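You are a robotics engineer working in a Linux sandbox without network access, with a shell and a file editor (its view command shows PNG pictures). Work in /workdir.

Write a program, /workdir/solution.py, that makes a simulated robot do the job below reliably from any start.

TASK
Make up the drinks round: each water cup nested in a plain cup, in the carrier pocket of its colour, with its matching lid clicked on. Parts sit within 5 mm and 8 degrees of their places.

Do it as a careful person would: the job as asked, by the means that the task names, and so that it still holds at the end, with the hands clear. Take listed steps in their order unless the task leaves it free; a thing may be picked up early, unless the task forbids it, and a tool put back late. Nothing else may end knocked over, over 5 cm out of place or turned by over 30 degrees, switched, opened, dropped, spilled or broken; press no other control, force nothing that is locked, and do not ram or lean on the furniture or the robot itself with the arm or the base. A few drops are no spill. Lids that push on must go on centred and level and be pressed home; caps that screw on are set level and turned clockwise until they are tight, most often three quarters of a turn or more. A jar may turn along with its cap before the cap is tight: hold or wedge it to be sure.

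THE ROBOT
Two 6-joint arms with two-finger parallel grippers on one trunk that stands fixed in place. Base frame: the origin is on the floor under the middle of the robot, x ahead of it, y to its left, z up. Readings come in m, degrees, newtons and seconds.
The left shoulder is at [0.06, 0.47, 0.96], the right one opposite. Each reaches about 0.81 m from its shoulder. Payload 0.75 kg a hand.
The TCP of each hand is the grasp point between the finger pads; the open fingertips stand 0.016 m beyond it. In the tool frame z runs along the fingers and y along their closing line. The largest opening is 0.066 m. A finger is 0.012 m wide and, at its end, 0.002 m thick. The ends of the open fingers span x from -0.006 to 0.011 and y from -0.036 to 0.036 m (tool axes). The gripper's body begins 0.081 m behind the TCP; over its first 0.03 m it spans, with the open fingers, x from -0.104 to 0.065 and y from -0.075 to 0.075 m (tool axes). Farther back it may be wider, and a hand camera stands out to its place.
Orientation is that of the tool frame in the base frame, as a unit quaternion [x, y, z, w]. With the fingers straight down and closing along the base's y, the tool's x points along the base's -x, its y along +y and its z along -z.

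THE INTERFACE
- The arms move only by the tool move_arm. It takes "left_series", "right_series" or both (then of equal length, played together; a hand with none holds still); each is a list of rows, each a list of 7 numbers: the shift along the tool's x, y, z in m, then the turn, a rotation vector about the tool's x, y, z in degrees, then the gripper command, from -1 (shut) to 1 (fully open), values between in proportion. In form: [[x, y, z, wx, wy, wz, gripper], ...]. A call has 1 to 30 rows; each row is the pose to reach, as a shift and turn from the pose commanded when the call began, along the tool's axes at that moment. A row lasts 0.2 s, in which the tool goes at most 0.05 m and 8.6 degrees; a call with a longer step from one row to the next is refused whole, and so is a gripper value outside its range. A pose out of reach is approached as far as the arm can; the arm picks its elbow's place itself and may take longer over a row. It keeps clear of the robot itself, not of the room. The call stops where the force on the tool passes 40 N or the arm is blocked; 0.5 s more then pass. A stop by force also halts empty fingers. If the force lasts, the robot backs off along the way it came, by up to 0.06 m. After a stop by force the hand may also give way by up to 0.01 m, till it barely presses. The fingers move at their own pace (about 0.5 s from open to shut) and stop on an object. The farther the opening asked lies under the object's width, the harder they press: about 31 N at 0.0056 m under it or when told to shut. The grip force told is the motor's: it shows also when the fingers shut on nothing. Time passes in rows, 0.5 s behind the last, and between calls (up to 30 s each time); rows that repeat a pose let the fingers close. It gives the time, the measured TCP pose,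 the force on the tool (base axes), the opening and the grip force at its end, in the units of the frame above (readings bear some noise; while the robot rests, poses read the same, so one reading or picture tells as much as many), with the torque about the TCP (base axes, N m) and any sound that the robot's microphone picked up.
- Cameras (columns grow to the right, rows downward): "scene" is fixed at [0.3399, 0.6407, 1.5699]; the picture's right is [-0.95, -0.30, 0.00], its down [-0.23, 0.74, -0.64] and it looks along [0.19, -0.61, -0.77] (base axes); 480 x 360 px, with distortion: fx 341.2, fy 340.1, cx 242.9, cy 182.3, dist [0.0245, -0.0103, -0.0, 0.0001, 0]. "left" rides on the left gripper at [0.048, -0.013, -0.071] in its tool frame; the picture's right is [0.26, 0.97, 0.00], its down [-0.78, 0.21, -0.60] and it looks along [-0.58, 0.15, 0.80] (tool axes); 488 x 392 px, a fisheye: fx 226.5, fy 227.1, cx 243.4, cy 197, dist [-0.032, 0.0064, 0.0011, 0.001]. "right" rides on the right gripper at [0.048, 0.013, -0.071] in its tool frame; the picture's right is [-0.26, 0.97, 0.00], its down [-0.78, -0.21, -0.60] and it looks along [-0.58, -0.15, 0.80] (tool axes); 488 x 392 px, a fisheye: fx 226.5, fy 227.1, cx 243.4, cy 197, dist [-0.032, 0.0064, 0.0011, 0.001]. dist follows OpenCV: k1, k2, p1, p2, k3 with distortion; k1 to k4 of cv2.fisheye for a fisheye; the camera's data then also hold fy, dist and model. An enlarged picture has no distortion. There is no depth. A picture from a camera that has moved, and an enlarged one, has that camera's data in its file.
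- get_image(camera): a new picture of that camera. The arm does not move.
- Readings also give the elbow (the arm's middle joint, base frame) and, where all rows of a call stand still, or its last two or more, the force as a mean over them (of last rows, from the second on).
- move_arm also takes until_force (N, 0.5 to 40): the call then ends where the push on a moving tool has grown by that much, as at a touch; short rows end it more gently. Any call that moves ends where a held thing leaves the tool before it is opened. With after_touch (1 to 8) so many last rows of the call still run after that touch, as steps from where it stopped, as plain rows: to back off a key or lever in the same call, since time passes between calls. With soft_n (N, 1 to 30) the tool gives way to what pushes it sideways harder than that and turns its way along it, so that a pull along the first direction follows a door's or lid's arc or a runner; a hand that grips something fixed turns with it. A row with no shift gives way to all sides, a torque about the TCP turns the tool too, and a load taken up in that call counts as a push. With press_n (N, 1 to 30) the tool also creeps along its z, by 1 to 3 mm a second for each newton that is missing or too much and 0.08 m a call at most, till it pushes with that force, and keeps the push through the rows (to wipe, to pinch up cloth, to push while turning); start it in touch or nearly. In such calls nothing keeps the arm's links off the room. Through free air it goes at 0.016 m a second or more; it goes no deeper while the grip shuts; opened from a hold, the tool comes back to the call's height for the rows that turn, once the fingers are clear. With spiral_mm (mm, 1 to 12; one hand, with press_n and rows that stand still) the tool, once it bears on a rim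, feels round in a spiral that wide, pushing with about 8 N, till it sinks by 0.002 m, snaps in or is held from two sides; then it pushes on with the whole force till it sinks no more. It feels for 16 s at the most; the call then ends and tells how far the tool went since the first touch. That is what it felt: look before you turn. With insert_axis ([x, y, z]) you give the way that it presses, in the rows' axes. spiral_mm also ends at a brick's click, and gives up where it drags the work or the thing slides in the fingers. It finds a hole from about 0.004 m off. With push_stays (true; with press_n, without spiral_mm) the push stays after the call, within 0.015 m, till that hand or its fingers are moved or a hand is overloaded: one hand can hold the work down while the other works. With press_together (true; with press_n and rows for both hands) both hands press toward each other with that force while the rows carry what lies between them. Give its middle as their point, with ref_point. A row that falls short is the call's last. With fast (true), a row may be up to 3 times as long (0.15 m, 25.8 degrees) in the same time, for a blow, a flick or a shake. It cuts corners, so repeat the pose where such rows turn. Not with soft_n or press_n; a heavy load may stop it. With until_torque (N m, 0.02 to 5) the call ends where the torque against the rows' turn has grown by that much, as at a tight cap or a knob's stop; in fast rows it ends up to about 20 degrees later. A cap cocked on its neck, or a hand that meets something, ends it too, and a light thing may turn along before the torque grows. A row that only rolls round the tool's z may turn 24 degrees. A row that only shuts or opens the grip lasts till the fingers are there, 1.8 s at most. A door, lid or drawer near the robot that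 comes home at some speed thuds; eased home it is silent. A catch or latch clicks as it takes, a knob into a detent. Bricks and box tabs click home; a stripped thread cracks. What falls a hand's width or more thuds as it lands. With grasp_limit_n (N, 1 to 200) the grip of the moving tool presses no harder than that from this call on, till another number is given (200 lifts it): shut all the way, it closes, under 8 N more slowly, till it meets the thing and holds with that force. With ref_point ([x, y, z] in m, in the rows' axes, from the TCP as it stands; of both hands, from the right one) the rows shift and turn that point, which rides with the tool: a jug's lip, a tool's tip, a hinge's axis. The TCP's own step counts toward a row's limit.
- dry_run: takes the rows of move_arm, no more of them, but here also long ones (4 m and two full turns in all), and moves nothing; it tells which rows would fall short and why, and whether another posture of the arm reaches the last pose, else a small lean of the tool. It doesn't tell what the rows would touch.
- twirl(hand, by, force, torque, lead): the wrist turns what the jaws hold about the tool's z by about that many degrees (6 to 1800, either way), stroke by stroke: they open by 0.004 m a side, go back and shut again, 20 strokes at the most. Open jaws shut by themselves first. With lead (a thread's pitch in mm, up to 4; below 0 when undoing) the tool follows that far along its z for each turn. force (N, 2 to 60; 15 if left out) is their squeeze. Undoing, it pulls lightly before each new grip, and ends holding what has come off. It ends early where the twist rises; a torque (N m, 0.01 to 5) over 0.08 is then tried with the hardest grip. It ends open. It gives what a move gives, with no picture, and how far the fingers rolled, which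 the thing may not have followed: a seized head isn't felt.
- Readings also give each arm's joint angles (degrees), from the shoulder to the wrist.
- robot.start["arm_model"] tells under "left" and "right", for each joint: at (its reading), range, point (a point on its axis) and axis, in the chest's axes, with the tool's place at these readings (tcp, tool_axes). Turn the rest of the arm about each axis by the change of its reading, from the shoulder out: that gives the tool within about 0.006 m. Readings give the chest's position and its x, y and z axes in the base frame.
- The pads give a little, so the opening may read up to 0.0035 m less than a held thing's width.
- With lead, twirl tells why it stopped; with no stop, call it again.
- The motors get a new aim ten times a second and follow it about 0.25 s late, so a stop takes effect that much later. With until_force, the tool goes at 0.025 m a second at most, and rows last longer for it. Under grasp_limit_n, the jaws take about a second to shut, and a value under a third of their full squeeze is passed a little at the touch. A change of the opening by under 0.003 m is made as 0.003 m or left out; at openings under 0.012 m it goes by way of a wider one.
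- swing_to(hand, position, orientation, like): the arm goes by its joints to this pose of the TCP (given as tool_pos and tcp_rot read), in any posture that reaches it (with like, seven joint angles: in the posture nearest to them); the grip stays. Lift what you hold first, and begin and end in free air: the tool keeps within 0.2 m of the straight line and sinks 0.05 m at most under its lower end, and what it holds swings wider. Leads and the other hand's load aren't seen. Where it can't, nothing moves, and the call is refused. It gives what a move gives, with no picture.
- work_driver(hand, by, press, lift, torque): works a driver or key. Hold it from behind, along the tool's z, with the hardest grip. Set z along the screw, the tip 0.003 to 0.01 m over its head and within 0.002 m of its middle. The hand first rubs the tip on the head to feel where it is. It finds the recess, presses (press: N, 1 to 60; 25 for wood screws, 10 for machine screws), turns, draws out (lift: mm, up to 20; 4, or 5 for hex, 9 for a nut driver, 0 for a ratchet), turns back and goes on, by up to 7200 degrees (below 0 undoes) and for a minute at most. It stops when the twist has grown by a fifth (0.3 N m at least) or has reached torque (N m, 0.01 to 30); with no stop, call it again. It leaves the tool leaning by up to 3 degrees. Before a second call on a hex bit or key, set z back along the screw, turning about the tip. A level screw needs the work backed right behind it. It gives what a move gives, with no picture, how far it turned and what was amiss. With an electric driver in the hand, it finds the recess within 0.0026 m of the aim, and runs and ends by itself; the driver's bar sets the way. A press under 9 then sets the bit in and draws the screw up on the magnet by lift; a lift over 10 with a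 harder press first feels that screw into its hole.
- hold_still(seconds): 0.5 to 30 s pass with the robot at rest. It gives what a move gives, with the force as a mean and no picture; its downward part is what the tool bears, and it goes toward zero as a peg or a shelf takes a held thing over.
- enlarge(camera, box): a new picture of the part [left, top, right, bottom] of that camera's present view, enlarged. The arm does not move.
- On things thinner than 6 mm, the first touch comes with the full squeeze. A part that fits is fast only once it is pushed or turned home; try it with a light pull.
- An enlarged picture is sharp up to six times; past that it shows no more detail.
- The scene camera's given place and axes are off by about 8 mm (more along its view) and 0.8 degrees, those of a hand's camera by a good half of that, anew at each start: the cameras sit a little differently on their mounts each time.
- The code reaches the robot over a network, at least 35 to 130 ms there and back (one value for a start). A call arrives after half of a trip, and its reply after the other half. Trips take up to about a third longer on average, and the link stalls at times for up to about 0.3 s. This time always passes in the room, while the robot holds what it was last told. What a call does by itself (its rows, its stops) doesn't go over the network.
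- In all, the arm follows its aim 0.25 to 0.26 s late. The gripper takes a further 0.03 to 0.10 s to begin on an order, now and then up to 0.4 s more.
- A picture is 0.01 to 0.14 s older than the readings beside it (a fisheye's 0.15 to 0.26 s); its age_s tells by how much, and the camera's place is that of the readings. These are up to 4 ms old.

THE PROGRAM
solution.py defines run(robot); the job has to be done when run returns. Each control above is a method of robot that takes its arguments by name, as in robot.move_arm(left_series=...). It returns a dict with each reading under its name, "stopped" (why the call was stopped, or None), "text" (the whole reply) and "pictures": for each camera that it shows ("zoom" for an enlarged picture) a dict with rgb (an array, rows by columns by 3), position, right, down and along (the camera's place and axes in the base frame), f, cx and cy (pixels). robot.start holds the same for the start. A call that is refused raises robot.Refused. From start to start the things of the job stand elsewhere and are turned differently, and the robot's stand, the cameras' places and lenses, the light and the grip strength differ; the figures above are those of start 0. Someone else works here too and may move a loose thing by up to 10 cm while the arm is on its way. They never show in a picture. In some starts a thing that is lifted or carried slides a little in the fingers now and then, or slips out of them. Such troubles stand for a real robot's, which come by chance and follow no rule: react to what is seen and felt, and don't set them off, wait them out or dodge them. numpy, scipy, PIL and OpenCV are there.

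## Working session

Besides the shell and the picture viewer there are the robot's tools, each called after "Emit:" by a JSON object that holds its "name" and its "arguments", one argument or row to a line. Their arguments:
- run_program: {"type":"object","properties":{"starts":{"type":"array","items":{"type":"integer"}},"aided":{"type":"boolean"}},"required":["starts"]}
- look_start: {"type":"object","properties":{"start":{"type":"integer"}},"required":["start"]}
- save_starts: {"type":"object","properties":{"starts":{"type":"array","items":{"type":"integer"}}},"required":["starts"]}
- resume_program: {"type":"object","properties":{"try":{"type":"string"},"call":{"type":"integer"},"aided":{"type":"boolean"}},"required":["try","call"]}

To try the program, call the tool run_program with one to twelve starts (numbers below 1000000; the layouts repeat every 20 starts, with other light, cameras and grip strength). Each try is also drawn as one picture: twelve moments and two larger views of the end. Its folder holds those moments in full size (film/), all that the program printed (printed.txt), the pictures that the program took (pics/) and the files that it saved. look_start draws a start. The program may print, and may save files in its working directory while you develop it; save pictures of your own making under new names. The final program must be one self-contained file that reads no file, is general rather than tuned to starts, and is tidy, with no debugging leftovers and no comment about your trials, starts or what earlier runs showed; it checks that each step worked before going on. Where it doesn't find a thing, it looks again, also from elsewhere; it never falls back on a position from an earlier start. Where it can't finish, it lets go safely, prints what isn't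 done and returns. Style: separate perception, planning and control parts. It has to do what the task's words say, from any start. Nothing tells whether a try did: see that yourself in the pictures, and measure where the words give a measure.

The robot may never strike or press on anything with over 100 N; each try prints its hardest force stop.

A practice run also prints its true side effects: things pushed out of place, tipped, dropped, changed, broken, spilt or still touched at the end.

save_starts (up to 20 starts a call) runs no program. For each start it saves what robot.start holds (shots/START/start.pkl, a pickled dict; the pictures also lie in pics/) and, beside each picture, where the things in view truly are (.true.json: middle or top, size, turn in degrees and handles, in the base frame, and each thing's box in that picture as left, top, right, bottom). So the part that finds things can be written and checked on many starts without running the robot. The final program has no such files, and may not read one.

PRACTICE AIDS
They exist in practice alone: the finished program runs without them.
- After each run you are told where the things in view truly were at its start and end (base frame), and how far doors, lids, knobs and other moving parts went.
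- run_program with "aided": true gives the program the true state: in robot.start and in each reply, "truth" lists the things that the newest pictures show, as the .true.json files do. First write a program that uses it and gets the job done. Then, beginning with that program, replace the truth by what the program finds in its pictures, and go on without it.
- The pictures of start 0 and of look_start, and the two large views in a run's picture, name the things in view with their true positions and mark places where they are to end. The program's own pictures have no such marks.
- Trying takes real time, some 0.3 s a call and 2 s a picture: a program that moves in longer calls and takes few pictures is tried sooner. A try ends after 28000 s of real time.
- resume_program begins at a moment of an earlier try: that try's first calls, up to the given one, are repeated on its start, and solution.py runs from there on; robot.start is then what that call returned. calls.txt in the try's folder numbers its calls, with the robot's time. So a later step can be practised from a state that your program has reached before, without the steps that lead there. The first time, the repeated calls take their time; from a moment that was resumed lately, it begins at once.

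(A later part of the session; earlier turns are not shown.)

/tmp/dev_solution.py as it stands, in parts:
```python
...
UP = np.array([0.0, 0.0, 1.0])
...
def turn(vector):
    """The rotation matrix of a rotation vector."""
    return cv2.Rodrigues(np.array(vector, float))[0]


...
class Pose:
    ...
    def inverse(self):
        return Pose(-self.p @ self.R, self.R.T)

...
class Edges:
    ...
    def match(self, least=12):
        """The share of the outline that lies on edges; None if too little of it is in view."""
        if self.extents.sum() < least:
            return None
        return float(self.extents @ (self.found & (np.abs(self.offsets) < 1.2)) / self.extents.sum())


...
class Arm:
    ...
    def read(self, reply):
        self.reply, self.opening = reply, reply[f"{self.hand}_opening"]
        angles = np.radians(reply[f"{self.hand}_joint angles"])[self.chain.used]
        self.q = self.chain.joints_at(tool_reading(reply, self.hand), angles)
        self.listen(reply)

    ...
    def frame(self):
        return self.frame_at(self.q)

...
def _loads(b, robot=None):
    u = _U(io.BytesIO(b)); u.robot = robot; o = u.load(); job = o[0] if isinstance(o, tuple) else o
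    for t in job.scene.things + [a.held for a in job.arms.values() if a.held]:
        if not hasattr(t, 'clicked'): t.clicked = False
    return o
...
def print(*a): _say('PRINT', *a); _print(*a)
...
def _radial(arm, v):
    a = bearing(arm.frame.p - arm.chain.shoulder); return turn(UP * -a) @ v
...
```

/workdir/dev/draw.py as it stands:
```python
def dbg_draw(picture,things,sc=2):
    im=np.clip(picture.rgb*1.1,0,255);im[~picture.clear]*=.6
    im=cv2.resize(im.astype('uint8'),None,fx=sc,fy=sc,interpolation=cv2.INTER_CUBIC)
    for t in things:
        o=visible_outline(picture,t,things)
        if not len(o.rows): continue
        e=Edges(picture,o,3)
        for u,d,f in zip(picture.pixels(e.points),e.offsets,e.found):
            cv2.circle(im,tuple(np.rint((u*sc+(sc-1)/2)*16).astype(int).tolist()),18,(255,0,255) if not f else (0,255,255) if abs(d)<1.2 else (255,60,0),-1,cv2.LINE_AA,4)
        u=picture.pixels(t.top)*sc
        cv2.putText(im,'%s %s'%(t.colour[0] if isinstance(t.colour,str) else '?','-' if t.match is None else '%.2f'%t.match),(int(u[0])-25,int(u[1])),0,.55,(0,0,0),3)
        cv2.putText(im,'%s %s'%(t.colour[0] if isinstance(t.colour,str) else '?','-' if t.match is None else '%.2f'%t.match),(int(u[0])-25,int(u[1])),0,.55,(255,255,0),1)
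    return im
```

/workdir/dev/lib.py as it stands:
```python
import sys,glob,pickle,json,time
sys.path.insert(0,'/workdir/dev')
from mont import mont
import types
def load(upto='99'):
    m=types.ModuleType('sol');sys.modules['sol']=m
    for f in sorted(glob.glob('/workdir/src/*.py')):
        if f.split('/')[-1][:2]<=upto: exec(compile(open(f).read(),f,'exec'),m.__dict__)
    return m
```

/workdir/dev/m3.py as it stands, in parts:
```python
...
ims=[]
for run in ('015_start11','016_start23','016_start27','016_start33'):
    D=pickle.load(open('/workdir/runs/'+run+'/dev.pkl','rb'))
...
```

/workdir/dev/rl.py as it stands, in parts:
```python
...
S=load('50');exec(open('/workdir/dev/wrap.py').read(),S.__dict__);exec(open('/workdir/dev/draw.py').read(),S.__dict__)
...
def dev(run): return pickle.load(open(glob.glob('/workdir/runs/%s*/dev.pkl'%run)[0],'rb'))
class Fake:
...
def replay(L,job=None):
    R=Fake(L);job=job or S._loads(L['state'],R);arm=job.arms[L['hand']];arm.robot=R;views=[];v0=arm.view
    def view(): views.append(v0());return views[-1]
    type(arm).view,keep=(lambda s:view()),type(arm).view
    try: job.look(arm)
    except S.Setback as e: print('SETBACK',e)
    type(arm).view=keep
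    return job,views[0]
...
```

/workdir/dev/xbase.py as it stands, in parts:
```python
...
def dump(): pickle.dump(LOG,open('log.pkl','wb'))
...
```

Emit:
{"name": "run_program", "arguments": {
  "starts": [33,41],
  "aided": true
}}

```text
start 33: the program ran to its end; ended at 929 s after 488 calls; force stops 0; side effects: spilled 69 ml or g; something was spilt; picture: runs/029_start33/film.png
truly, at the start (base frame, m): cup carrier middle [0.49, 0.04, 0.771], turned -90.0 degrees; plain cup middle [0.549, 0.217, 0.786], turned -11.0 degrees; water cup middle [0.414, -0.289, 0.786], turned 127.0 degrees; plain cup middle [0.555, 0.354, 0.786], turned -116.0 degrees; water cup middle [0.43, -0.179, 0.786], turned -172.0 degrees; plain cup middle [0.424, 0.21, 0.786], turned 71.0 degrees; water cup middle [0.576, -0.274, 0.786], turned -50.0 degrees; plain cup middle [0.36, 0.306, 0.786], turned 127.0 degrees; water cup middle [0.544, -0.123, 0.786], turned 146.0 degrees; cup lid middle [0.337, -0.006, 0.763], turned -90.0 degrees; cup lid middle [0.322, 0.197, 0.763], turned -128.0 degrees; cup lid middle [0.324, -0.138, 0.763], turned -144.0 degrees; cup lid middle [0.337, 0.084, 0.763], turned -90.0 degrees; drinks tray middle [0.445, 0.04, 0.754], turned -90.0 degrees
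truly, at the end (base frame, m): cup carrier middle [0.491, 0.034, 0.771], turned -90.0 degrees; plain cup middle [0.538, -0.01, 0.808], turned -27.0 degrees; water cup middle [0.414, -0.289, 0.786], turned 127.0 degrees; plain cup middle [0.555, 0.354, 0.786], turned -116.0 degrees; water cup middle [0.547, -0.001, 0.812], turned -160.0 degrees; plain cup middle [0.424, 0.21, 0.786], turned 71.0 degrees; water cup middle [0.576, -0.274, 0.786], turned -50.0 degrees; plain cup middle [0.36, 0.306, 0.786], turned 127.0 degrees; water cup middle [0.544, -0.123, 0.786], turned 146.0 degrees; cup lid middle [0.337, -0.006, 0.763], turned -90.0 degrees; cup lid middle [0.322, 0.197, 0.763], turned -128.0 degrees; cup lid middle [0.337, 0.084, 0.763], turned -90.0 degrees; drinks tray middle [0.445, 0.04, 0.754], turned -90.0 degrees; drinks leaflet middle [0.77, 0.064, 0.883], turned -102.0 degrees
calls 488 looks 20 robot time 928.8 wall 1193

start 41: the program ran to its end; ended at 876 s after 481 calls; force stops 0; side effects: none; picture: runs/029_start41/film.png
truly, at the start (base frame, m): cup carrier middle [0.53, 0.013, 0.771], turned -89.0 degrees; plain cup middle [0.6, 0.162, 0.786], turned -15.0 degrees; water cup middle [0.39, -0.295, 0.786], turned 2.0 degrees; plain cup middle [0.512, 0.31, 0.786], turned 140.0 degrees; water cup middle [0.476, -0.211, 0.786], turned -72.0 degrees; plain cup middle [0.471, 0.184, 0.786], turned -161.0 degrees; water cup middle [0.544, -0.314, 0.786], turned -3.0 degrees; plain cup middle [0.396, 0.291, 0.786], turned 164.0 degrees; water cup middle [0.577, -0.144, 0.786], turned -84.0 degrees; cup lid middle [0.377, -0.034, 0.763], turned -89.0 degrees; cup lid middle [0.374, 0.146, 0.763], turned -89.0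 degrees; cup lid middle [0.372, -0.178, 0.763], turned -165.0 degrees; cup lid middle [0.376, 0.056, 0.763], turned -89.0 degrees; drinks tray middle [0.485, 0.013, 0.754], turned -89.0 degrees
truly, at the end (base frame, m): cup carrier middle [0.551, -0.005, 0.771], turned -88.0 degrees; plain cup middle [0.6, 0.162, 0.786], turned -15.0 degrees; water cup middle [0.39, -0.295, 0.786], turned 2.0 degrees; plain cup middle [0.512, 0.31, 0.786], turned 140.0 degrees; water cup middle [0.598, -0.048, 0.803], turned -102.0 degrees; plain cup middle [0.471, 0.184, 0.786], turned -161.0 degrees; water cup middle [0.544, -0.314, 0.786], turned -3.0 degrees; plain cup middle [0.598, -0.048, 0.79], turned 78.0 degrees; water cup middle [0.577, -0.144, 0.786], turned -84.0 degrees; cup lid middle [0.372, -0.178, 0.763], turned -165.0 degrees; drinks tray middle [0.485, 0.013, 0.754], turned -89.0 degrees; drinks leaflet middle [0.796, -0.017, 0.883], turned -95.0 degrees
calls 481 looks 19 robot time 875.5 wall 1296
```

```bash
cd /workdir/dev; cat > a9.py <<'EOF'
import json,glob,sys,numpy as np
for run in sorted(sum((glob.glob('/workdir/runs/%s_*'%a) for a in sys.argv[1:]),[])):
    res=json.load(open(run+'/res.json')); print(run[-11:],len(res),'tilt',[round(r['tilt']) for r in res if isinstance(r,dict)][:1],[r for r in res if isinstance(r,str)][:6])
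    for mode in sorted({(r['mode'],r['h']) for r in res if isinstance(r,dict)}):
        out=[]
        for r in res:
            if isinstance(r,dict) and (r['mode'],r['h'])==mode and all(r['a'][:2]):
                (w0,p0,c0),(w1,p1,c1)=r['b'],r['a']; d=lambda a,b:np.linalg.norm(np.array(a['centre'][:2])-b['centre'][:2])*1000
                out.append('%d/%d/%d'%(abs((p1['yaw']-p0['yaw']+180)%360-180),round(d(w0,w1)),round((w0['centre'][2]-w1['centre'][2])*1000)))
        print('  ',mode,' '.join(out))
EOF
python3 a9.py 029
```

```text
029_start33 43 tilt [26] ['lifted', 'lifted', 'lifted', 'lifted', 'lifted', 'lifted']
   ('fast', 0.004) 3/3/1 3/3/2 0/0/0 1/0/6
029_start41 58 tilt [35] ['lifted', 'lifted', 'lifted', 'lifted', 'lifted', 'lifted']
   ('fast', 0.004) 0/0/6 0/1/4 0/1/4 1/1/2 0/0/4 0/0/0 0/1/0 1/1/4 0/1/4 0/0/6 3/1/5
   ('slow', 0.004) 1/1/1 0/1/2 0/1/3 0/1/4 0/1/6 0/1/4 1/0/6
   ('weak', 0.004) 1/1/3 0/1/2 1/3/5 34/4/3 2/1/5
```

```bash
cd /workdir/dev; ls ../runs/020_start33; cat > s4.py <<'EOF'
"""all cup releases: shift along / across the closing line"""
from rl import *
rows=[]
for run in sorted(sum((glob.glob('/workdir/runs/%s_*'%a) for a in sys.argv[1:]),[])):
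    D=pickle.load(open(run+'/dev.pkl','rb')); calls={c[0]:c for c in D['calls']}; prev=None
    for i,L in enumerate(D['looks']):
        job=S._loads(L['state'],Fake(L)); arm=job.arms[L['hand']]
        if prev and not arm.held:
            pj,pa,PL=prev
            k=[n for n in range(PL['n']+1,L['n']) if 'grasp_limit_n' in calls[n][2]]
            if k:
                k=k[0]; pa.read(calls[k-1][3]); lc=pa.frame@(UP*.031); nm='plain cup' if pa.held.colour=='white' else 'water cup'
                near=lambda T,nm,p:min((t for t in T if t['name']==nm),key=lambda t:np.linalg.norm(np.array(t['centre'][:2])-p[:2]),default=None)
                w0,w1=[near(calls[m][3].get('truth',[]),nm,lc) for m in (k-1,k)]
                if all(x and np.linalg.norm(x['centre'][:2]-lc[:2])<.012 for x in (w0,w1)):
                    y=(pa.frame@pa.grip).R[:,1]; x=np.cross(y,UP); d=(np.array(w1['centre'])-w0['centre'])*1000
                    g=pa.grip.inverse()@(UP*.061)*1000
                    rows.append((run[-11:],k,nm,'tray' if lc[2]<.789 and np.linalg.norm((lc-pj.scene.carrier.pose.p)[:2])>.1 else 'seat',np.degrees(np.arccos(-pa.grip.R[2,2])),d@x,d@y,d[2],(w1['yaw']-w0['yaw']+180)%360-180,pa.opening*1000,calls[k-1][3][pa.hand+'_finger_force'],*g))
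        prev=(job,arm,L) if arm.held and arm.held.kind=='cup' else None
import collections; print(collections.Counter(r[2:4] for r in rows)); print('tilt across along dz yaw opening force rim-in-tool')
for r in sorted(rows,key=lambda r:-abs(r[8])/4-np.hypot(r[5],r[6]))[:16]: print(*r[:4],np.array(r[4:],float))
A=np.array([r[4:] for r in rows if r[2]=='water cup']); print(np.percentile(A,[0,10,50,90,100],axis=0))
EOF
OMP_NUM_THREADS=1 python3 s4.py 015 016 020
```

```text
calls.txt
dev.pkl
film
film.png
log.txt
pics
printed.txt
solution.py
Counter({('water cup', 'seat'): 119, ('plain cup', 'seat'): 118, ('plain cup', 'tray'): 14, ('water cup', 'tray'): 7})
tilt across along dz yaw opening force rim-in-tool
015_start10 227 water cup seat [ 23.5  -1.9  -2.4  -6.  -48.   53.6   6.7   5.5   0.6   4.9]
016_start23 145 water cup seat [39.4 -1.5  1.3 -4.  35.  53.8  5.9  4.7 -0.1  5.6]
020_start33 153 water cup seat [ 52.3   0.2   2.8  -4.  -29.   54.    5.1   4.3  -0.2   4.2]
020_start30 181 water cup seat [ 50.5   4.2   0.3  -5.  -17.   54.1   5.9   4.7   0.    4.8]
020_start30 247 water cup seat [27.7 -5.   0.1 -3.  -1.  53.7  6.3  7.   0.3  5.4]
020_start41 149 water cup seat [53.3  4.3  1.1 -4.   3.  54.   5.3  3.6  0.1  4.1]
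020_start34 133 water cup seat [25.6  1.4  0.2 -3.  11.  52.8  6.6  5.1 -0.6  3.5]
020_start31 232 water cup seat [31.4 -2.8 -0.2 -5.  -4.  53.6  5.9  4.3  0.3  2.6]
020_start42 188 water cup seat [16.4 -1.4 -0.  -4.  -7.  54.   5.9  3.1 -0.2  5.8]
016_start35 154 water cup seat [27.7 -1.4  0.2 -5.  -6.  52.8  6.8  5.6  0.6  3.9]
016_start28 178 water cup seat [20.1 -0.1  1.4 -4.   6.  53.3  7.2  5.1  0.2  5. ]
020_start36 133 water cup tray [19.5  0.4  2.8 -1.   0.  53.3  5.7  4.4  0.2  3.2]
020_start24 209 water cup seat [39.  -1.6 -1.3 -6.  -3.  54.2  6.1  5.5  0.3  4.6]
016_start35 118 water cup seat [39.2  0.1  1.5 -4.   5.  52.8  8.2  4.8  0.3  4.1]
020_start24 135 water cup seat [33.6 -1.1  1.9 -1.   1.  53.   7.1  4.   0.3  2.7]
020_start30 220 water cup seat [31.4 -1.4 -0.1 -5.  -4.  53.7  6.6  5.2  0.3  3.9]
[[ 13.1  -5.   -2.4  -9.  -48.   51.8   4.9   3.   -0.6   1.8]
 [ 15.9  -0.8  -0.7  -6.   -3.   52.8   5.4   4.1  -0.2   3.3]
 [ 27.9   0.    0.   -4.    0.   53.5   6.5   5.    0.2   4.5]
 [ 49.7   0.7   0.9  -1.    2.   54.1   7.5   6.3   0.4   6. ]
 [ 56.1   4.3   2.8   0.   35.   54.5   8.3   8.3   0.7   8.7]]
```

```bash
cd /workdir/dev; python3 - <<'EOF'
import pickle,numpy as np
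for run,h in (('029_start41',None),('029_start33',None)):
    D=pickle.load(open('/workdir/runs/%s/dev.pkl'%run,'rb')); C=D['calls']; out=[]
    for a,b in zip(C,C[1:]):
        if a[0]<45 or 'truth' not in a[3] or 'truth' not in b[3] or b[1]!='move_arm' or a[1]=='get_image': continue
        hand=[k for k in b[2] if k.endswith('series')][0].split('_')[0]; p=np.array(b[3][hand+'_tool_pos'])
        near=lambda T,nm:min((t for t in T if t['name']==nm),key=lambda t:np.linalg.norm(np.array(t['centre'][:2])-p[:2]),default=None)
        w0,w1,p0,p1=[near(c[3]['truth'],n) for n in('water cup','plain cup') for c in (a,b)]
        if not all((w0,w1,p0,p1)): continue
        do=b[3][hand+'_opening']-a[3][hand+'_opening']; kind='O' if do>.003 else 'C' if do<-.003 else 'm'
        dy=(p1['yaw']-p0['yaw']+180)%360-180; dw=(w1['yaw']-w0['yaw']+180)%360-180; s=np.linalg.norm(np.array(p1['centre'][:2])-p0['centre'][:2])*1000
        if kind=='O' or abs(dy)>8 or s>3: out.append('#%d%s %d/%d s%.0f z%d,%d>%d,%d'%(b[0],kind,dy,dw,s,w0['centre'][2]*1000-800,p0['centre'][2]*1000-790,w1['centre'][2]*1000-800,p1['centre'][2]*1000-790))
    print(run,' | '.join(out[:75]))
EOF
```

```text
029_start41 #58O 0/-2 s0 z8,0>2,0 | #64O -1/1 s1 z5,0>4,0 | #71O 0/-1 s1 z6,1>2,0 | #78O 0/0 s0 z3,0>3,0 | #84O 0/0 s1 z6,0>2,0 | #92O -1/1 s0 z4,0>2,0 | #99O 1/0 s0 z5,0>2,0 | #107O 0/0 s0 z3,0>2,0 | #113O 0/0 s1 z3,0>2,0 | #116C 9/-5 s4 z3,0>20,4 | #121O 0/0 s5 z1,1>1,1 | #123m 0/-1 s6 z0,1>1,1 | #125m 0/0 s4 z1,2>18,18 | #128O -1/-1 s9 z6,6>3,3 | #129m 8/8 s6 z3,3>1,2 | #132m 0/0 s4 z2,2>20,20 | #133m 0/0 s3 z20,20>5,5 | #137O -1/-1 s2 z7,7>1,0 | #145O 0/0 s0 z2,1>1,0 | #153O 0/0 s0 z3,2>1,0 | #159O 0/0 s1 z3,2>1,0 | #167O 0/0 s0 z2,0>2,0 | #173O 0/0 s0 z2,0>2,0 | #181m 0/0 s3 z19,17>2,0 | #186O 0/0 s1 z4,2>2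,0 | #197O 0/0 s1 z6,4>2,0 | #204O 1/1 s0 z4,2>2,0 | #213O 0/0 s0 z4,2>2,0 | #220O 0/0 s1 z3,1>2,0 | #227O 0/0 s0 z4,2>3,0 | #236O 0/0 s0 z6,0>2,0 | #242m 14/0 s1 z20,3>25,1 | #243m -89/0 s2 z25,1>4,0 | #244O 0/0 s0 z4,0>2,0 | #250O 0/0 s0 z2,0>3,0 | #260O 0/-1 s0 z5,0>5,0 | #267O 0/1 s1 z5,0>5,0 | #273m 2/0 s3 z3,0>5,0 | #274O 0/0 s0 z5,0>2,0 | #281O 1/1 s0 z6,0>2,0 | #287O 0/-1 s0 z3,0>2,0 | #294O -1/0 s0 z4,2>3,0 | #301O 0/-1 s1 z6,0>4,0 | #308O 0/1 s1 z6,0>2,0 | #315O 0/0 s0 z3,1>2,0 | #323O 0/0 s1 z4,2>2,0 | #330O 0/0 s0 z3,0>2,0 | #340O 0/2 s0 z6,0>2,0 | #350O 0/-1 s0 z8,0>2,0 | #355O 0/0 s0 z2,0>2,0 | #360m 0/0 s3 z21,19>3,1 | #362O 0/0 s0 z4,1>2,0 | #368O 0/0 s0 z3,1>2,0 | #373O 0/0 s0 z4,2>2,0 | #379O 0/0 s1 z3,0>3,0 | #385O 0/-2 s1 z9,0>3,0 | #391O 0/0 s0 z4,1>3,0 | #396O 0/0 s1 z3,0>3,0 | #404O 3/-3 s1 z8,0>3,0 | #411O 0/0 s1 z6,0>2,0 | #417O -1/-5 s1 z7,0>2,0 | #423O 0/0 s0 z3,1>2,0 | #429O 0/0 s0 z3,1>2,0 | #435O 1/0 s1 z8,0>2,0 | #440O 0/0 s0 z2,0>3,0 | #447O -34/-37 s4 z6,0>3,0 | #452O 0/0 s0 z4,1>2,0 | #458m 0/0 s3 z3,0>4,1 | #459O 0/0 s0 z4,1>3,0 | #468O 2/-4 s1 z7,0>2,0 | #476O 0/0 s0 z3,0>3,0 | #478C 9/9 s1 z3,0>3,0 | #481O 0/0 s1 z3,0>3,0
029_start33 #61O 3/3 s3 z7,0>6,0 | #69O -3/-4 s2 z7,0>5,0 | #78O 1/-1 s1 z6,1>4,0 | #83m 0/0 s3 z15,12>4,1 | #85O 0/0 s1 z6,3>4,0 | #94O 1/1 s0 z3,0>3,0 | #102O 0/0 s0 z4,1>3,0 | #106m 0/0 s4 z22,19>3,0 | #108O 0/0 s0 z3,0>3,0 | #117O 0/-1 s0 z4,0>4,0 | #125O 0/0 s0 z5,0>4,0 | #131O 1/0 s3 z8,3>5,0 | #138O 1/0 s1 z8,0>2,0 | #145O 0/0 s0 z6,3>2,0 | #151O 0/0 s1 z4,1>2,0 | #157O 0/0 s1 z7,5>3,0 | #162O 0/0 s0 z3,0>3,0 | #167O 0/0 s1 z3,0>3,0 | #175O 0/0 s0 z3,0>3,0 | #180O 0/0 s0 z3,0>3,0 | #185O 42/56 s1 z6,3>12,13 | #189C -7/0 s3 z12,13>13,17 | #190m 0/-8 s3 z13,17>12,14 | #192O 0/-1 s0 z12,14>12,14 | #201O 0/0 s0 z12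,13>12,13 | #209O 0/0 s0 z12,14>12,14 | #217O 0/0 s0 z12,14>12,14 | #226O 0/0 s0 z12,14>12,14 | #233O 3/6 s1 z12,13>12,13 | #245O 0/0 s0 z12,13>12,13 | #252O 0/0 s0 z12,14>12,14 | #257C -1/11 s3 z12,14>13,17 | #258m 2/-14 s4 z13,17>12,14 | #263O 0/0 s0 z12,14>12,14 | #272O 0/0 s0 z12,14>12,14 | #282O 0/0 s0 z12,14>12,14 | #288O 0/0 s0 z12,14>12,14 | #296O 0/0 s0 z12,14>12,14 | #302O 0/0 s0 z12,14>12,14 | #308O 0/0 s0 z12,13>12,13 | #318O 0/0 s0 z12,13>12,13 | #323C -12/1 s5 z12,13>14,19 | #324m 11/-2 s5 z14,19>12,13 | #327O 0/0 s0 z12,13>12,13 | #333C -9/-4 s2 z12,13>13,15 | #336O 0/-1 s0 z11,13>12,14 | #343O 0/0 s0 z12,14>12,14 | #349O 0/0 s0 z12,14>12,14 | #352C -10/-7 s3 z12,14>13,17 | #353m 9/5 s2 z13,17>12,14 | #355O 0/0 s0 z12,14>12,14 | #358C -13/-12 s3 z12,14>13,17 | #359m 10/9 s4 z13,17>12,14 | #365O 0/0 s0 z12,14>12,14 | #372m 1/0 s11 z12,14>32,34 | #373C -14/-13 s7 z32,34>12,18 | #375O 0/0 s0 z12,18>12,18 | #381O 0/0 s0 z12,18>12,18 | #387O 0/0 s0 z12,18>12,18 | #394O 0/0 s0 z12,18>12,18 | #400O 0/0 s0 z12,18>12,18 | #409O 0/0 s0 z12,18>12,18 | #414O 0/0 s0 z12,18>12,18 | #419O 0/0 s0 z12,18>12,18 | #426O 0/0 s0 z12,18>12,18 | #435O 0/0 s0 z12,18>12,18 | #442O 0/0 s0 z12,18>12,18 | #447O 0/0 s0 z12,18>12,18 | #452O 0/0 s0 z12,18>12,18 | #457O 0/0 s0 z12,18>12,18 | #463O 0/0 s0 z12,18>12,18 | #471O 0/0 s0 z12,18>12,18 | #477O 0/0 s0 z12,18>12,18 | #483O 0/0 s0 z12,18>12,18 | #488O 0/0 s0 z12,18>12,18
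```

```bash
cd /workdir/dev; cat > s5.py <<'EOF'
"""belief error of the held thing at each look (true minus believed, relative to tool): detects slides"""
from rl import *
import io,contextlib
for run,ns in (('015_start16',(108,)),('016_start33',(130,133)),('016_start38',(98,)),('020_start34',(147,)),('020_start42',(205,)),('020_start33',(116,)),('015_start12',(28,)),('016_start25',(86,))):
    D=dev(run); print(run)
    for i,L in enumerate(D['looks']):
        if min(ns)-5<=L['n']<=max(ns)+4:
            job=S._loads(L['state'],Fake(L)); arm=job.arms[L['hand']]
            if not arm.held: continue
            def err(arm):
                c=arm.frame@(UP*arm.held.height/2); t=min((t for t in L['truth'] if 'cup' in t['name'] and 'carrier' not in t['name']),key=lambda t:np.linalg.norm(t['centre']-c))
                return S._radial(arm,t['centre']-c)*1000,t['tilt'],round(np.degrees(arm.frame.lean),1)
            b=err(arm)
            with contextlib.redirect_stdout(io.StringIO()): job,v=replay(L,job)
            print('  #',L['n'],'before',*b,'after',*err(arm),'op',arm.opening)
EOF
OMP_NUM_THREADS=1 python3 s5.py
```

```text
015_start16
  # 108 before [ 4.3 -1.  -3.3] 4 0.1 after [ 1.8 -2.3 -0.3] 4 2.2 op 0.0529
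  # 110 before [-1.4 -2.4  2. ] 2 0.1 after [-1.1 -2.3  0.5] 2 0.5 op 0.0529
  # 112 before [-1.6 -1.9 -0.2] 2 0.3 after [-1.6 -2.  -0.5] 2 0.6 op 0.0529
016_start33
  # 128 before [ 2.  -1.8 -0.5] 0 0.7 after [ 0.6 -1.3 -0.7] 0 0.8 op 0.054
  # 130 before [ 1.2 -1.7 -0.8] 3 0.7 after [ 1.3 -2.9  0.3] 3 2.8 op 0.054
  # 133 before [-2.3 -2.2  0.5] 5 0.5 after [ 0.1 -2.3  1.1] 5 3.4 op 0.054
  # 137 before [-0.3 -2.5  0.6] 1 0.3 after [-0.1 -2.5  0.5] 1 0.2 op 0.054
016_start38
  # 96 before [ 2.6 -2.4  0.5] 1 0.6 after [ 2.5 -1.3 -0. ] 1 0.9 op 0.0528
  # 98 before [ 1.9 -3.9 -2.5] 4 0.6 after [ 1.7 -2.3 -0.2] 4 4.2 op 0.0525
  # 100 before [ 1.4 -2.2 -1. ] 0 0.2 after [ 1.3 -2.2 -1.1] 0 0.2 op 0.0525
020_start34
  # 145 before [ 4.5 -2.9  0.1] 1 0.5 after [ 3.6 -4.   0.1] 1 1.7 op 0.0531
  # 147 before [ 3.2 -9.7 -0.9] 4 0.5 after [ 3.1 -7.8  2.3] 4 3.3 op 0.0531
  # 151 before [ 3.1 -7.8  1.6] 1 0.6 after [ 3.  -7.8  1.4] 1 0.6 op 0.0531
020_start42
  # 202 before [1.5 4.1 0.6] 0 0.1 after [1.7 4.4 0.4] 0 0.1 op 0.0494
  # 205 before [ 2.6  1.9 -5. ] 1 0.9 after [ 2.4  2.6 -0.1] 1 0.7 op 0.0482
  # 208 before [2.7 3.  0.6] 1 1.1 after [2.2 2.8 0.7] 1 0.9 op 0.0482
020_start33
  # 116 before [ 1.1 -2.7 -0.3] 0 1.3 after [-0.3 -2.8  2. ] 0 0.3 op 0.0532
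  # 118 before [-0.8 -4.7  2.7] 1 0.6 after [ 0.6 -4.4  2.3] 1 0.5 op 0.0532
015_start12
  # 26 before [-2.2  3.8  1.1] 0 0.6 after [-4.3  2.9  1.4] 0 1.0 op 0.0531
  # 28 before [-6.2  2.2  5.6] 4 0.3 after [-4.2  2.  -0.1] 4 2.3 op 0.0479
  # 31 before [-4.5  2.4 -0.1] 2 0.5 after [-4.4  2.3 -0.1] 2 0.4 op 0.0482
016_start25
  # 84 before [-1.4 -4.9  0.4] 0 0.4 after [-2.7 -4.1  1.6] 0 1.3 op 0.0524
  # 86 before [-3.1 -4.3  3.2] 3 0.3 after [ 0.2 -5.  -1.3] 3 3.2 op 0.0518
```

```bash
cd /workdir/dev; cat > s6.py <<'EOF'
"""lid presses by truth in the move replies"""
from rl import *
import re
rows=[]
for run in sorted(sum((glob.glob('/workdir/runs/%s_*'%a) for a in sys.argv[1:]),[])):
    D=pickle.load(open(run+'/dev.pkl','rb')); log=open(run+'/log.txt').read().split('\n'); calls={c[0]:c for c in D['calls']}; cur=None; att=0
    for l in log:
        if l.startswith('TAKE'): att=0
        m=re.match(r'   #(\d+) push (\d+) ',l)
        if not m: continue
        n,f=int(m[1]),int(m[2]); r=calls[n][3]; hand=[k for k in calls[n][2] if k.endswith('series')][0].split('_')[0]; p=np.array(r[hand+'_tool_pos'])
        if cur is None or cur['last']!=n-1: att+=1; cur=dict(run=run[-11:],n=n,att=att,p=[],click=None); rows.append(cur)
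        cur['last']=n
        near=lambda T,nm:min((t for t in T if t['name']==nm),key=lambda t:np.linalg.norm(np.array(t['centre'][:2])-p[:2]),default=None)
        a=np.arctan2(p[1]-(.47 if hand=='left' else -.47),p[0]-.06)
        for rr in ([calls[n-1][3]] if not cur['p'] else [])+[r]:
            lid,cup=near(rr['truth'],'cup lid'),near(rr['truth'],'water cup')
            ok=lid and cup and np.linalg.norm(np.array(lid['centre'][:2])-cup['centre'][:2])<.015
            cur['p'].append(np.r_[turn(UP*-a)@(np.array(lid['centre'])-cup['centre'])*1000,lid['tilt'],cup['tilt']] if ok else np.full(5,np.nan))
        if r.get('heard'): cur['click']=f
pickle.dump(rows,open('/tmp/press2.pkl','wb'))
fmt=lambda c:'%s #%d a%d %s '%(c['run'],c['n'],c['att'],c['click'])+' '.join('(%.0f,%.0f,%.0f|%.0f,%.0f)'%tuple(x) for x in c['p'])
first=[c for c in rows if c['att']==1]; print(len(first),np.unique([c['click'] or 0 for c in first],return_counts=True))
for name,sel in (('click',[c for c in first if c['click']]),('none',[c for c in first if not c['click']])):
    for j in (0,1,2,3): P=np.array([c['p'][j] for c in sel if len(c['p'])>j+1]); print(name,j,len(P),np.nanmean(P,0),np.nanstd(P,0))
for c in rows:
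    if not c['click'] and not np.isnan(c['p'][0][0]): print(fmt(c))
for c in [c for c in rows if c['click'] and not np.isnan(c['p'][0][0])][:8]: print(fmt(c))
EOF
OMP_NUM_THREADS=1 python3 s6.py 015 016 020
```

```text
121 (array([ 0,  2,  5,  8, 11]), array([28,  1,  5, 30, 57]))
click 0 93 [-0.2  0.  40.3  0.8  0. ] [0.8 0.6 1.  0.6 0.1]
click 1 92 [-0.5 -0.  37.1  0.7  0.3] [0.6 0.5 1.  0.6 0.5]
click 2 87 [-0.6  0.  36.7  0.6  0.4] [0.6 0.5 0.5 0.5 0.5]
click 3 57 [-0.8  0.  36.3  0.7  0.5] [0.6 0.5 0.4 0.6 0.5]
none 0 28 [-0.5  0.1 41.4  0.8  0. ] [0.8 0.6 0.9 0.6 0. ]
none 1 28 [-0.8  0.2 38.8  1.1  0.2] [0.9 0.7 1.6 0.9 0.4]
none 2 28 [-0.9 -0.1 36.9  1.1  0.7] [1.1 0.7 0.7 1.  0.5]
none 3 28 [-1.1 -0.  36.8  1.1  0.8] [1.1 0.7 0.6 1.1 0.5]
015_start12 #204 a1 None (-1,1,41|0,0) (-2,1,39|1,0) (-1,1,36|1,1) (-1,1,36|1,1) (-1,-0,36|1,1)
015_start16 #209 a1 None (-1,1,40|0,0) (0,0,37|0,0) (0,0,37|0,0) (-1,1,36|0,0) (0,0,37|1,0)
015_start16 #217 a2 None (0,0,36|1,1) (-1,1,36|1,1)
015_start16 #236 a1 None (-1,0,41|1,0) (-1,0,39|1,0) (-1,1,37|1,1) (-1,1,37|1,0) (-1,1,36|1,0)
015_start16 #291 a1 None (-1,1,41|1,0) (-1,1,41|1,0) (-1,-1,38|1,1) (-1,1,37|1,1) (-1,1,36|1,1)
016_start21 #233 a1 None (-1,1,42|1,0) (-1,0,40|1,0) (-1,-1,36|1,1) (-1,-1,37|1,1) (-2,-0,36|1,1)
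016_start22 #303 a1 None (2,-1,43|2,0) (2,-1,39|1,0) (2,-1,38|2,1) (1,-1,37|0,0) (0,0,36|1,0)
016_start25 #266 a1 None (-1,-1,41|0,0) (-1,-0,37|1,0) (-1,1,37|0,0) (0,0,36|0,0) (-1,-0,37|1,1)
016_start26 #242 a1 None (0,0,41|1,0) (-1,1,38|1,0) (-1,0,37|1,1) (-1,-1,36|1,1) (-1,0,37|1,0)
016_start27 #246 a1 None (-1,1,41|1,0) (-1,1,37|1,1) (-1,-0,37|1,1) (-1,1,36|1,1) (-1,1,37|1,1)
016_start27 #301 a1 None (-1,-1,42|0,0) (-1,1,38|0,0) (-1,-1,37|1,1) (-1,-0,37|1,1) (-1,-1,36|1,1)
016_start29 #317 a1 None (0,0,41|1,0) (0,0,39|1,0) (-1,-1,36|0,0) (0,0,37|0,0) (-1,0,36|1,1)
016_start35 #268 a1 None (-1,0,42|1,0) (-2,1,39|1,0) (-3,0,38|4,0) (-4,1,38|4,1) (-3,2,37|4,0)
016_start37 #272 a1 None (-1,1,41|0,0) (0,0,37|0,1) (0,0,37|0,0) (-1,-0,37|1,1) (-1,-1,36|1,1)
016_start38 #243 a1 None (-1,1,41|1,0) (-1,1,40|1,0) (-1,-1,36|1,1) (-1,-0,37|1,1) (-1,-0,36|1,1)
020_start24 #287 a1 None (-1,-0,41|1,0) (-2,-1,38|1,0) (0,0,37|1,1) (-1,-0,36|1,1) (-1,-0,37|1,1)
020_start26 #224 a1 None (-1,-0,42|0,0) (-1,-0,41|0,0) (-1,-1,36|1,1) (-1,-0,36|1,1) (-1,-0,36|1,1)
020_start26 #261 a1 None (0,0,41|1,0) (0,0,38|3,1) (-1,1,37|1,1) (-1,1,37|1,1) (-1,1,36|1,1)
020_start26 #290 a1 None (0,0,41|0,0) (-1,1,39|0,0) (-1,1,37|1,1) (-1,-0,36|1,1) (-1,-1,37|1,1)
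020_start26 #301 a2 None (0,0,36|0,0) (0,0,36|0,0)
020_start30 #361 a1 None (-1,1,40|0,0) (-1,1,38|2,1) (-2,0,36|2,2) (-2,0,37|2,2) (-2,0,37|2,2)
020_start32 #297 a1 None (0,0,44|2,0) (-1,-1,43|2,0) (-1,-1,37|1,0) (-1,-1,37|1,0) (-1,1,36|1,0)
020_start33 #244 a1 None (-1,1,41|1,0) (-1,1,40|1,0) (-1,0,37|2,1) (-2,-0,37|1,1) (-1,0,36|1,1)
020_start33 #299 a1 None (0,0,40|1,0) (0,0,37|1,0) (-1,-1,37|0,0) (-1,-1,37|0,1) (-1,-0,36|0,1)
020_start36 #244 a1 None (-1,-1,42|1,0) (-1,-1,40|2,0) (-1,1,37|0,0) (0,0,37|1,1) (-1,0,36|1,1)
020_start36 #300 a1 None (0,0,40|1,0) (-1,1,39|1,0) (0,0,36|0,0) (-1,1,37|0,0) (-1,0,36|0,0)
020_start41 #265 a1 None (1,-1,42|0,0) (-1,1,37|1,1) (-1,0,36|1,1) (-1,0,37|1,1) (-1,1,36|1,1)
020_start41 #301 a1 None (-2,-0,41|2,0) (-3,0,38|4,0) (-3,0,38|4,0) (-4,-0,37|5,1) (-4,-0,37|5,1)
020_start41 #315 a2 None (-1,0,44|1,0) (-3,1,39|1,0) (-4,0,38|5,0) (-4,0,37|6,0) (-4,2,37|6,1) (-4,2,37|6,1)
020_start41 #365 a1 None (-0,-1,43|0,0) (-1,-2,42|0,0) (-4,-2,38|2,1) (-4,-2,38|2,1) (-3,-3,37|4,2)
020_start42 #286 a1 None (1,1,42|1,0) (-1,1,37|1,1) (0,0,36|1,1) (0,0,37|0,0) (-1,0,36|0,0)
/015_start0 #242 a1 8 (1,1,40|2,0) (0,0,36|1,0) (0,0,37|1,0) (0,0,35|1,0)
/015_start0 #266 a1 11 (-1,1,39|1,0) (-1,1,37|1,1) (-1,0,37|1,0) (-1,0,37|1,0) (0,0,35|1,1)
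/015_start0 #291 a1 11 (-1,1,41|1,0) (0,0,37|1,0) (-1,-0,37|1,1) (0,0,36|1,1) (-1,-0,36|1,1)
/015_start0 #318 a1 11 (1,-0,43|1,0) (1,-1,38|1,0) (-1,-1,37|0,0) (-1,-1,37|1,1) (-1,0,35|1,1)
015_start10 #266 a1 8 (0,0,38|3,1) (1,1,37|0,0) (0,0,36|0,0) (-1,1,35|1,1)
015_start10 #314 a1 8 (0,0,40|1,0) (-1,-0,37|1,1) (-1,-0,37|1,0) (0,0,36|1,1)
015_start10 #334 a1 11 (-1,1,40|1,0) (0,0,36|0,0) (0,0,37|0,0) (0,0,36|0,0) (-1,1,35|1,1)
015_start10 #363 a1 11 (-1,-0,41|1,0) (-1,-0,39|0,0) (-1,1,37|1,1) (-1,1,36|1,1) (-1,1,36|2,1)
```

```bash
cd /workdir; grep -v "stops so far" runs/015_start16/log.txt | grep -E "#(21[0-9]|220) " | cut -c1-200; grep -v "stops so far" runs/020_start26/log.txt | grep -E "#(29[2-9]|30[0-3]) " | cut -c1-200; grep -h ODD runs/015_start16/log.txt runs/020_start26/log.txt | grep -E "#(21[0-9]|29[2-9]|30[0-3]) " | cut -c1-300; cd dev; python3 - <<'EOF'
import pickle,numpy as np
rows=pickle.load(open('/tmp/press2.pkl','rb'))
for a in (2,3,4): print(a,np.unique([c['click'] or 0 for c in rows if c['att']==a],return_counts=True))
for run,lo,hi in (('015_start16',211,219),('020_start26',292,303)):
    D=pickle.load(open('/workdir/runs/%s/dev.pkl'%run,'rb'))
    for c in D['calls'][lo-1:hi]:
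        r=c[3]
        if c[1]!='move_arm': continue
        hand=[k for k in c[2] if k.endswith('series')][0].split('_')[0]; p=np.array(r[hand+'_tool_pos'])
        print(c[0],r.get('heard'),[(t['name'],t['centre'][2]) for t in r['truth'] if np.linalg.norm(t['centre'][:2]-p[:2])<.03])
EOF
```

```text
   #210 push 5 [-0.9  0.6 -3.9] [ 0.2  0.3 -0. ] F [ 4.5 -1.2  7.2] op 0.0497
   #211 push 8 [-1.   1.1 -4.5] [ 0.3  0.4 -0.1] F [ 5.9 -1.  10.2] op 0.0497
   #212 push 11 [-1.7  0.9 -5.1] [ 0.3  0.5 -0.1] F [ 7.6 -0.7 12.2] op 0.0497
   #213 ODD {'heard': 'snap'}
   #213 l move n3 err [1.1 0.6 1.5] [-0.1 -0.3  0.1] want [0.04, -0.68, -0.49, 0.19, 0.76, 0.22] miss [-0.09, -0.13, 0.01, 0.13, -0.21, -0.01] F [13.4, -8.8, -2.8]
   #214 l move n1 err [-0.   0.8 -0.3] [0.3 0.2 0.2] want [0.09, 0.13, -0.01, -0.13, 0.21, 0.01] miss [0.03, 0.13, -0.23, -0.36, 0.22, 0.33] F [-10.0, 6.3, 0.1]
  #215 LOOK77 l t398 [-0.1 -0.1 -0.2] [-0.  0.  0.] HELD 0.98 sq0.013 [-0.2 -0.   0.4] [-0.3 -1.1 -0. ] C:91 gwc:100 bwc:100 
   #216 l move n1 err [-0.1  0.5 -0.4] [ 0.1 -0.4  0.1] want [0.12, 1.1, -1.52, -0.26, 1.3, 0.18] miss [0.0, -0.35, 0.79, -0.12, -0.84, 0.05] F [-17.2, 13.0, -2.1]
   #217 push 2 [-1.2  0.  -3.9] [ 0.   0.6 -0. ] F [0.2 0.1 3.1] op 0.0499
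   #218 fingers 0.059 -> 0.0589 force 0.1 drift [0.8 0.2 0.3]
   #219 l move n6 err [ 0.8  0.  -0. ] [-0.  -0.1  0.2] want [-0.0, -2.18, -3.7, -0.34, 5.84, 0.8] miss [-0.0, 0.05, -0.07, 0.01, -0.14, 0.18] F [-1.8, 2.4, -7.4]
  #220 LOOK78 l t406 [0.2 0.1 0.1] [ 0. -0. -0.]  C:98 gl:100 gwc:100 bwc:100 rl:100 
   #292 push 8 [-3.   0.1 -5.1] [-0.   0.7  0.4] F [-5.7 -0.   6.6] op 0.05
   #293 push 11 [-3.5 -0.9 -6.3] [-0.5  0.9  0.4] F [-0.5 -0.2  9.5] op 0.05
   #294 ODD {'heard': 'snap'}
   #294 r move n3 err [-0.8 -0.7 -2.9] [-0.2  0.3 -0.2] want [0.01, -0.87, -0.52, 0.39, 0.45, 0.3] miss [0.04, 0.25, 0.13, -0.37, -0.14, 0.38] F [-0.4, -1.2, -8.7]
   #295 r move n1 err [-0.1 -0.6 -1. ] [-0.2  0.   0.2] want [-0.04, -0.25, -0.13, 0.37, 0.14, -0.37] miss [0.01, 0.08, 0.08, -0.23, -0.15, -0.14] F [-0.1, -0.1, -8.1]
  #296 LOOK93 r t498 [ 0.1  0.2 -0.5] [-0.  0. -0.] HELD 0.95 sq0.004 [0.1 0.  0.3] [ 0.  -2.  -0.1] C:91 pc:91 rl:96 
   #297 r move n1 err [-1.1  0.9 -1.9] [-0.   0.1  0.2] want [-0.04, 1.05, -2.46, 0.11, 3.42, 0.16] miss [0.1, 0.02, 0.36, 0.01, -0.29, -0.09] F [-11.2, -9.3, -1.8]
   #298 r move n1 err [ 0.5 -0.2  1.5] [0.1 0.  0. ] want [-0.1, -0.02, -0.36, -0.01, 0.29, 0.08] miss [-0.06, -0.01, -0.32, 0.11, 0.38, -0.11] F [-0.9, -1.3, -1.5]
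  #299 LOOK94 r t501 [ 0.2 -0.2  0.2] [-0.1 -0.   0. ] HELD 0.98 sq0.004 [-0. -0.  0.] [-0.   0.  -0.6] C:96 pc:91 pc:40 rl:94 
   #300 r move n1 err [-0.4 -0.3 -1.2] [-0.1  0.1  0.1] want [0.01, 0.33, 0.63, 0.19, -1.0, -0.6] miss [0.02, 0.1, 0.04, -0.15, -0.04, 0.02] F [2.1, 1.7, 4.4]
   #301 push 2 [-0.9  0.1 -2. ] [0.  0.1 0. ] F [ 2.5 -0.4  4. ] op 0.05
   #302 fingers 0.059 -> 0.0588 force 0.1 drift [ 0.5 -0.1  0.1]
   #303 r move n6 err [-0.5 -2.   0.1] [-0.4 -0.2  0. ] want [-0.0, -3.11, -2.83, -0.19, 5.94, 0.32] miss [-0.05, -0.22, 0.38, -0.48, -0.35, 0.07] F [-0.4, -0.8, -7.1]
   #213 ODD {'heard': 'snap'}
   #303 ODD {'heard': 'snap'}
   #294 ODD {'heard': 'snap'}
2 (array([ 0,  8, 11, 14]), array([ 3,  4, 14,  7]))
3 (array([], dtype=float64), array([], dtype=int64))
4 (array([], dtype=float64), array([], dtype=int64))
211 None [('water cup', 0.802), ('plain cup', 0.789), ('cup lid', 0.838)]
212 None [('water cup', 0.801), ('plain cup', 0.789), ('cup lid', 0.838)]
213 snap [('water cup', 0.813), ('plain cup', 0.801), ('cup lid', 0.849)]
214 None [('water cup', 0.811), ('plain cup', 0.799), ('cup lid', 0.847)]
216 None [('water cup', 0.807), ('plain cup', 0.795), ('cup lid', 0.843)]
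217 None [('water cup', 0.803), ('plain cup', 0.791), ('cup lid', 0.839)]
218 None [('water cup', 0.802), ('plain cup', 0.79), ('cup lid', 0.838)]
219 None [('water cup', 0.802), ('plain cup', 0.79), ('cup lid', 0.838)]
292 None [('plain cup', 0.79), ('water cup', 0.802), ('cup lid', 0.838)]
293 None [('plain cup', 0.789), ('water cup', 0.801), ('cup lid', 0.838)]
294 snap [('plain cup', 0.797), ('water cup', 0.809), ('cup lid', 0.845)]
295 None [('plain cup', 0.799), ('water cup', 0.811), ('cup lid', 0.846)]
297 None [('plain cup', 0.798), ('water cup', 0.811), ('cup lid', 0.846)]
298 None [('plain cup', 0.801), ('water cup', 0.814), ('cup lid', 0.849)]
300 None [('plain cup', 0.794), ('water cup', 0.807), ('cup lid', 0.843)]
301 None [('plain cup', 0.792), ('water cup', 0.805), ('cup lid', 0.841)]
302 None [('plain cup', 0.79), ('water cup', 0.803), ('cup lid', 0.838)]
303 None [('plain cup', 0.79), ('water cup', 0.803), ('cup lid', 0.838)]
```

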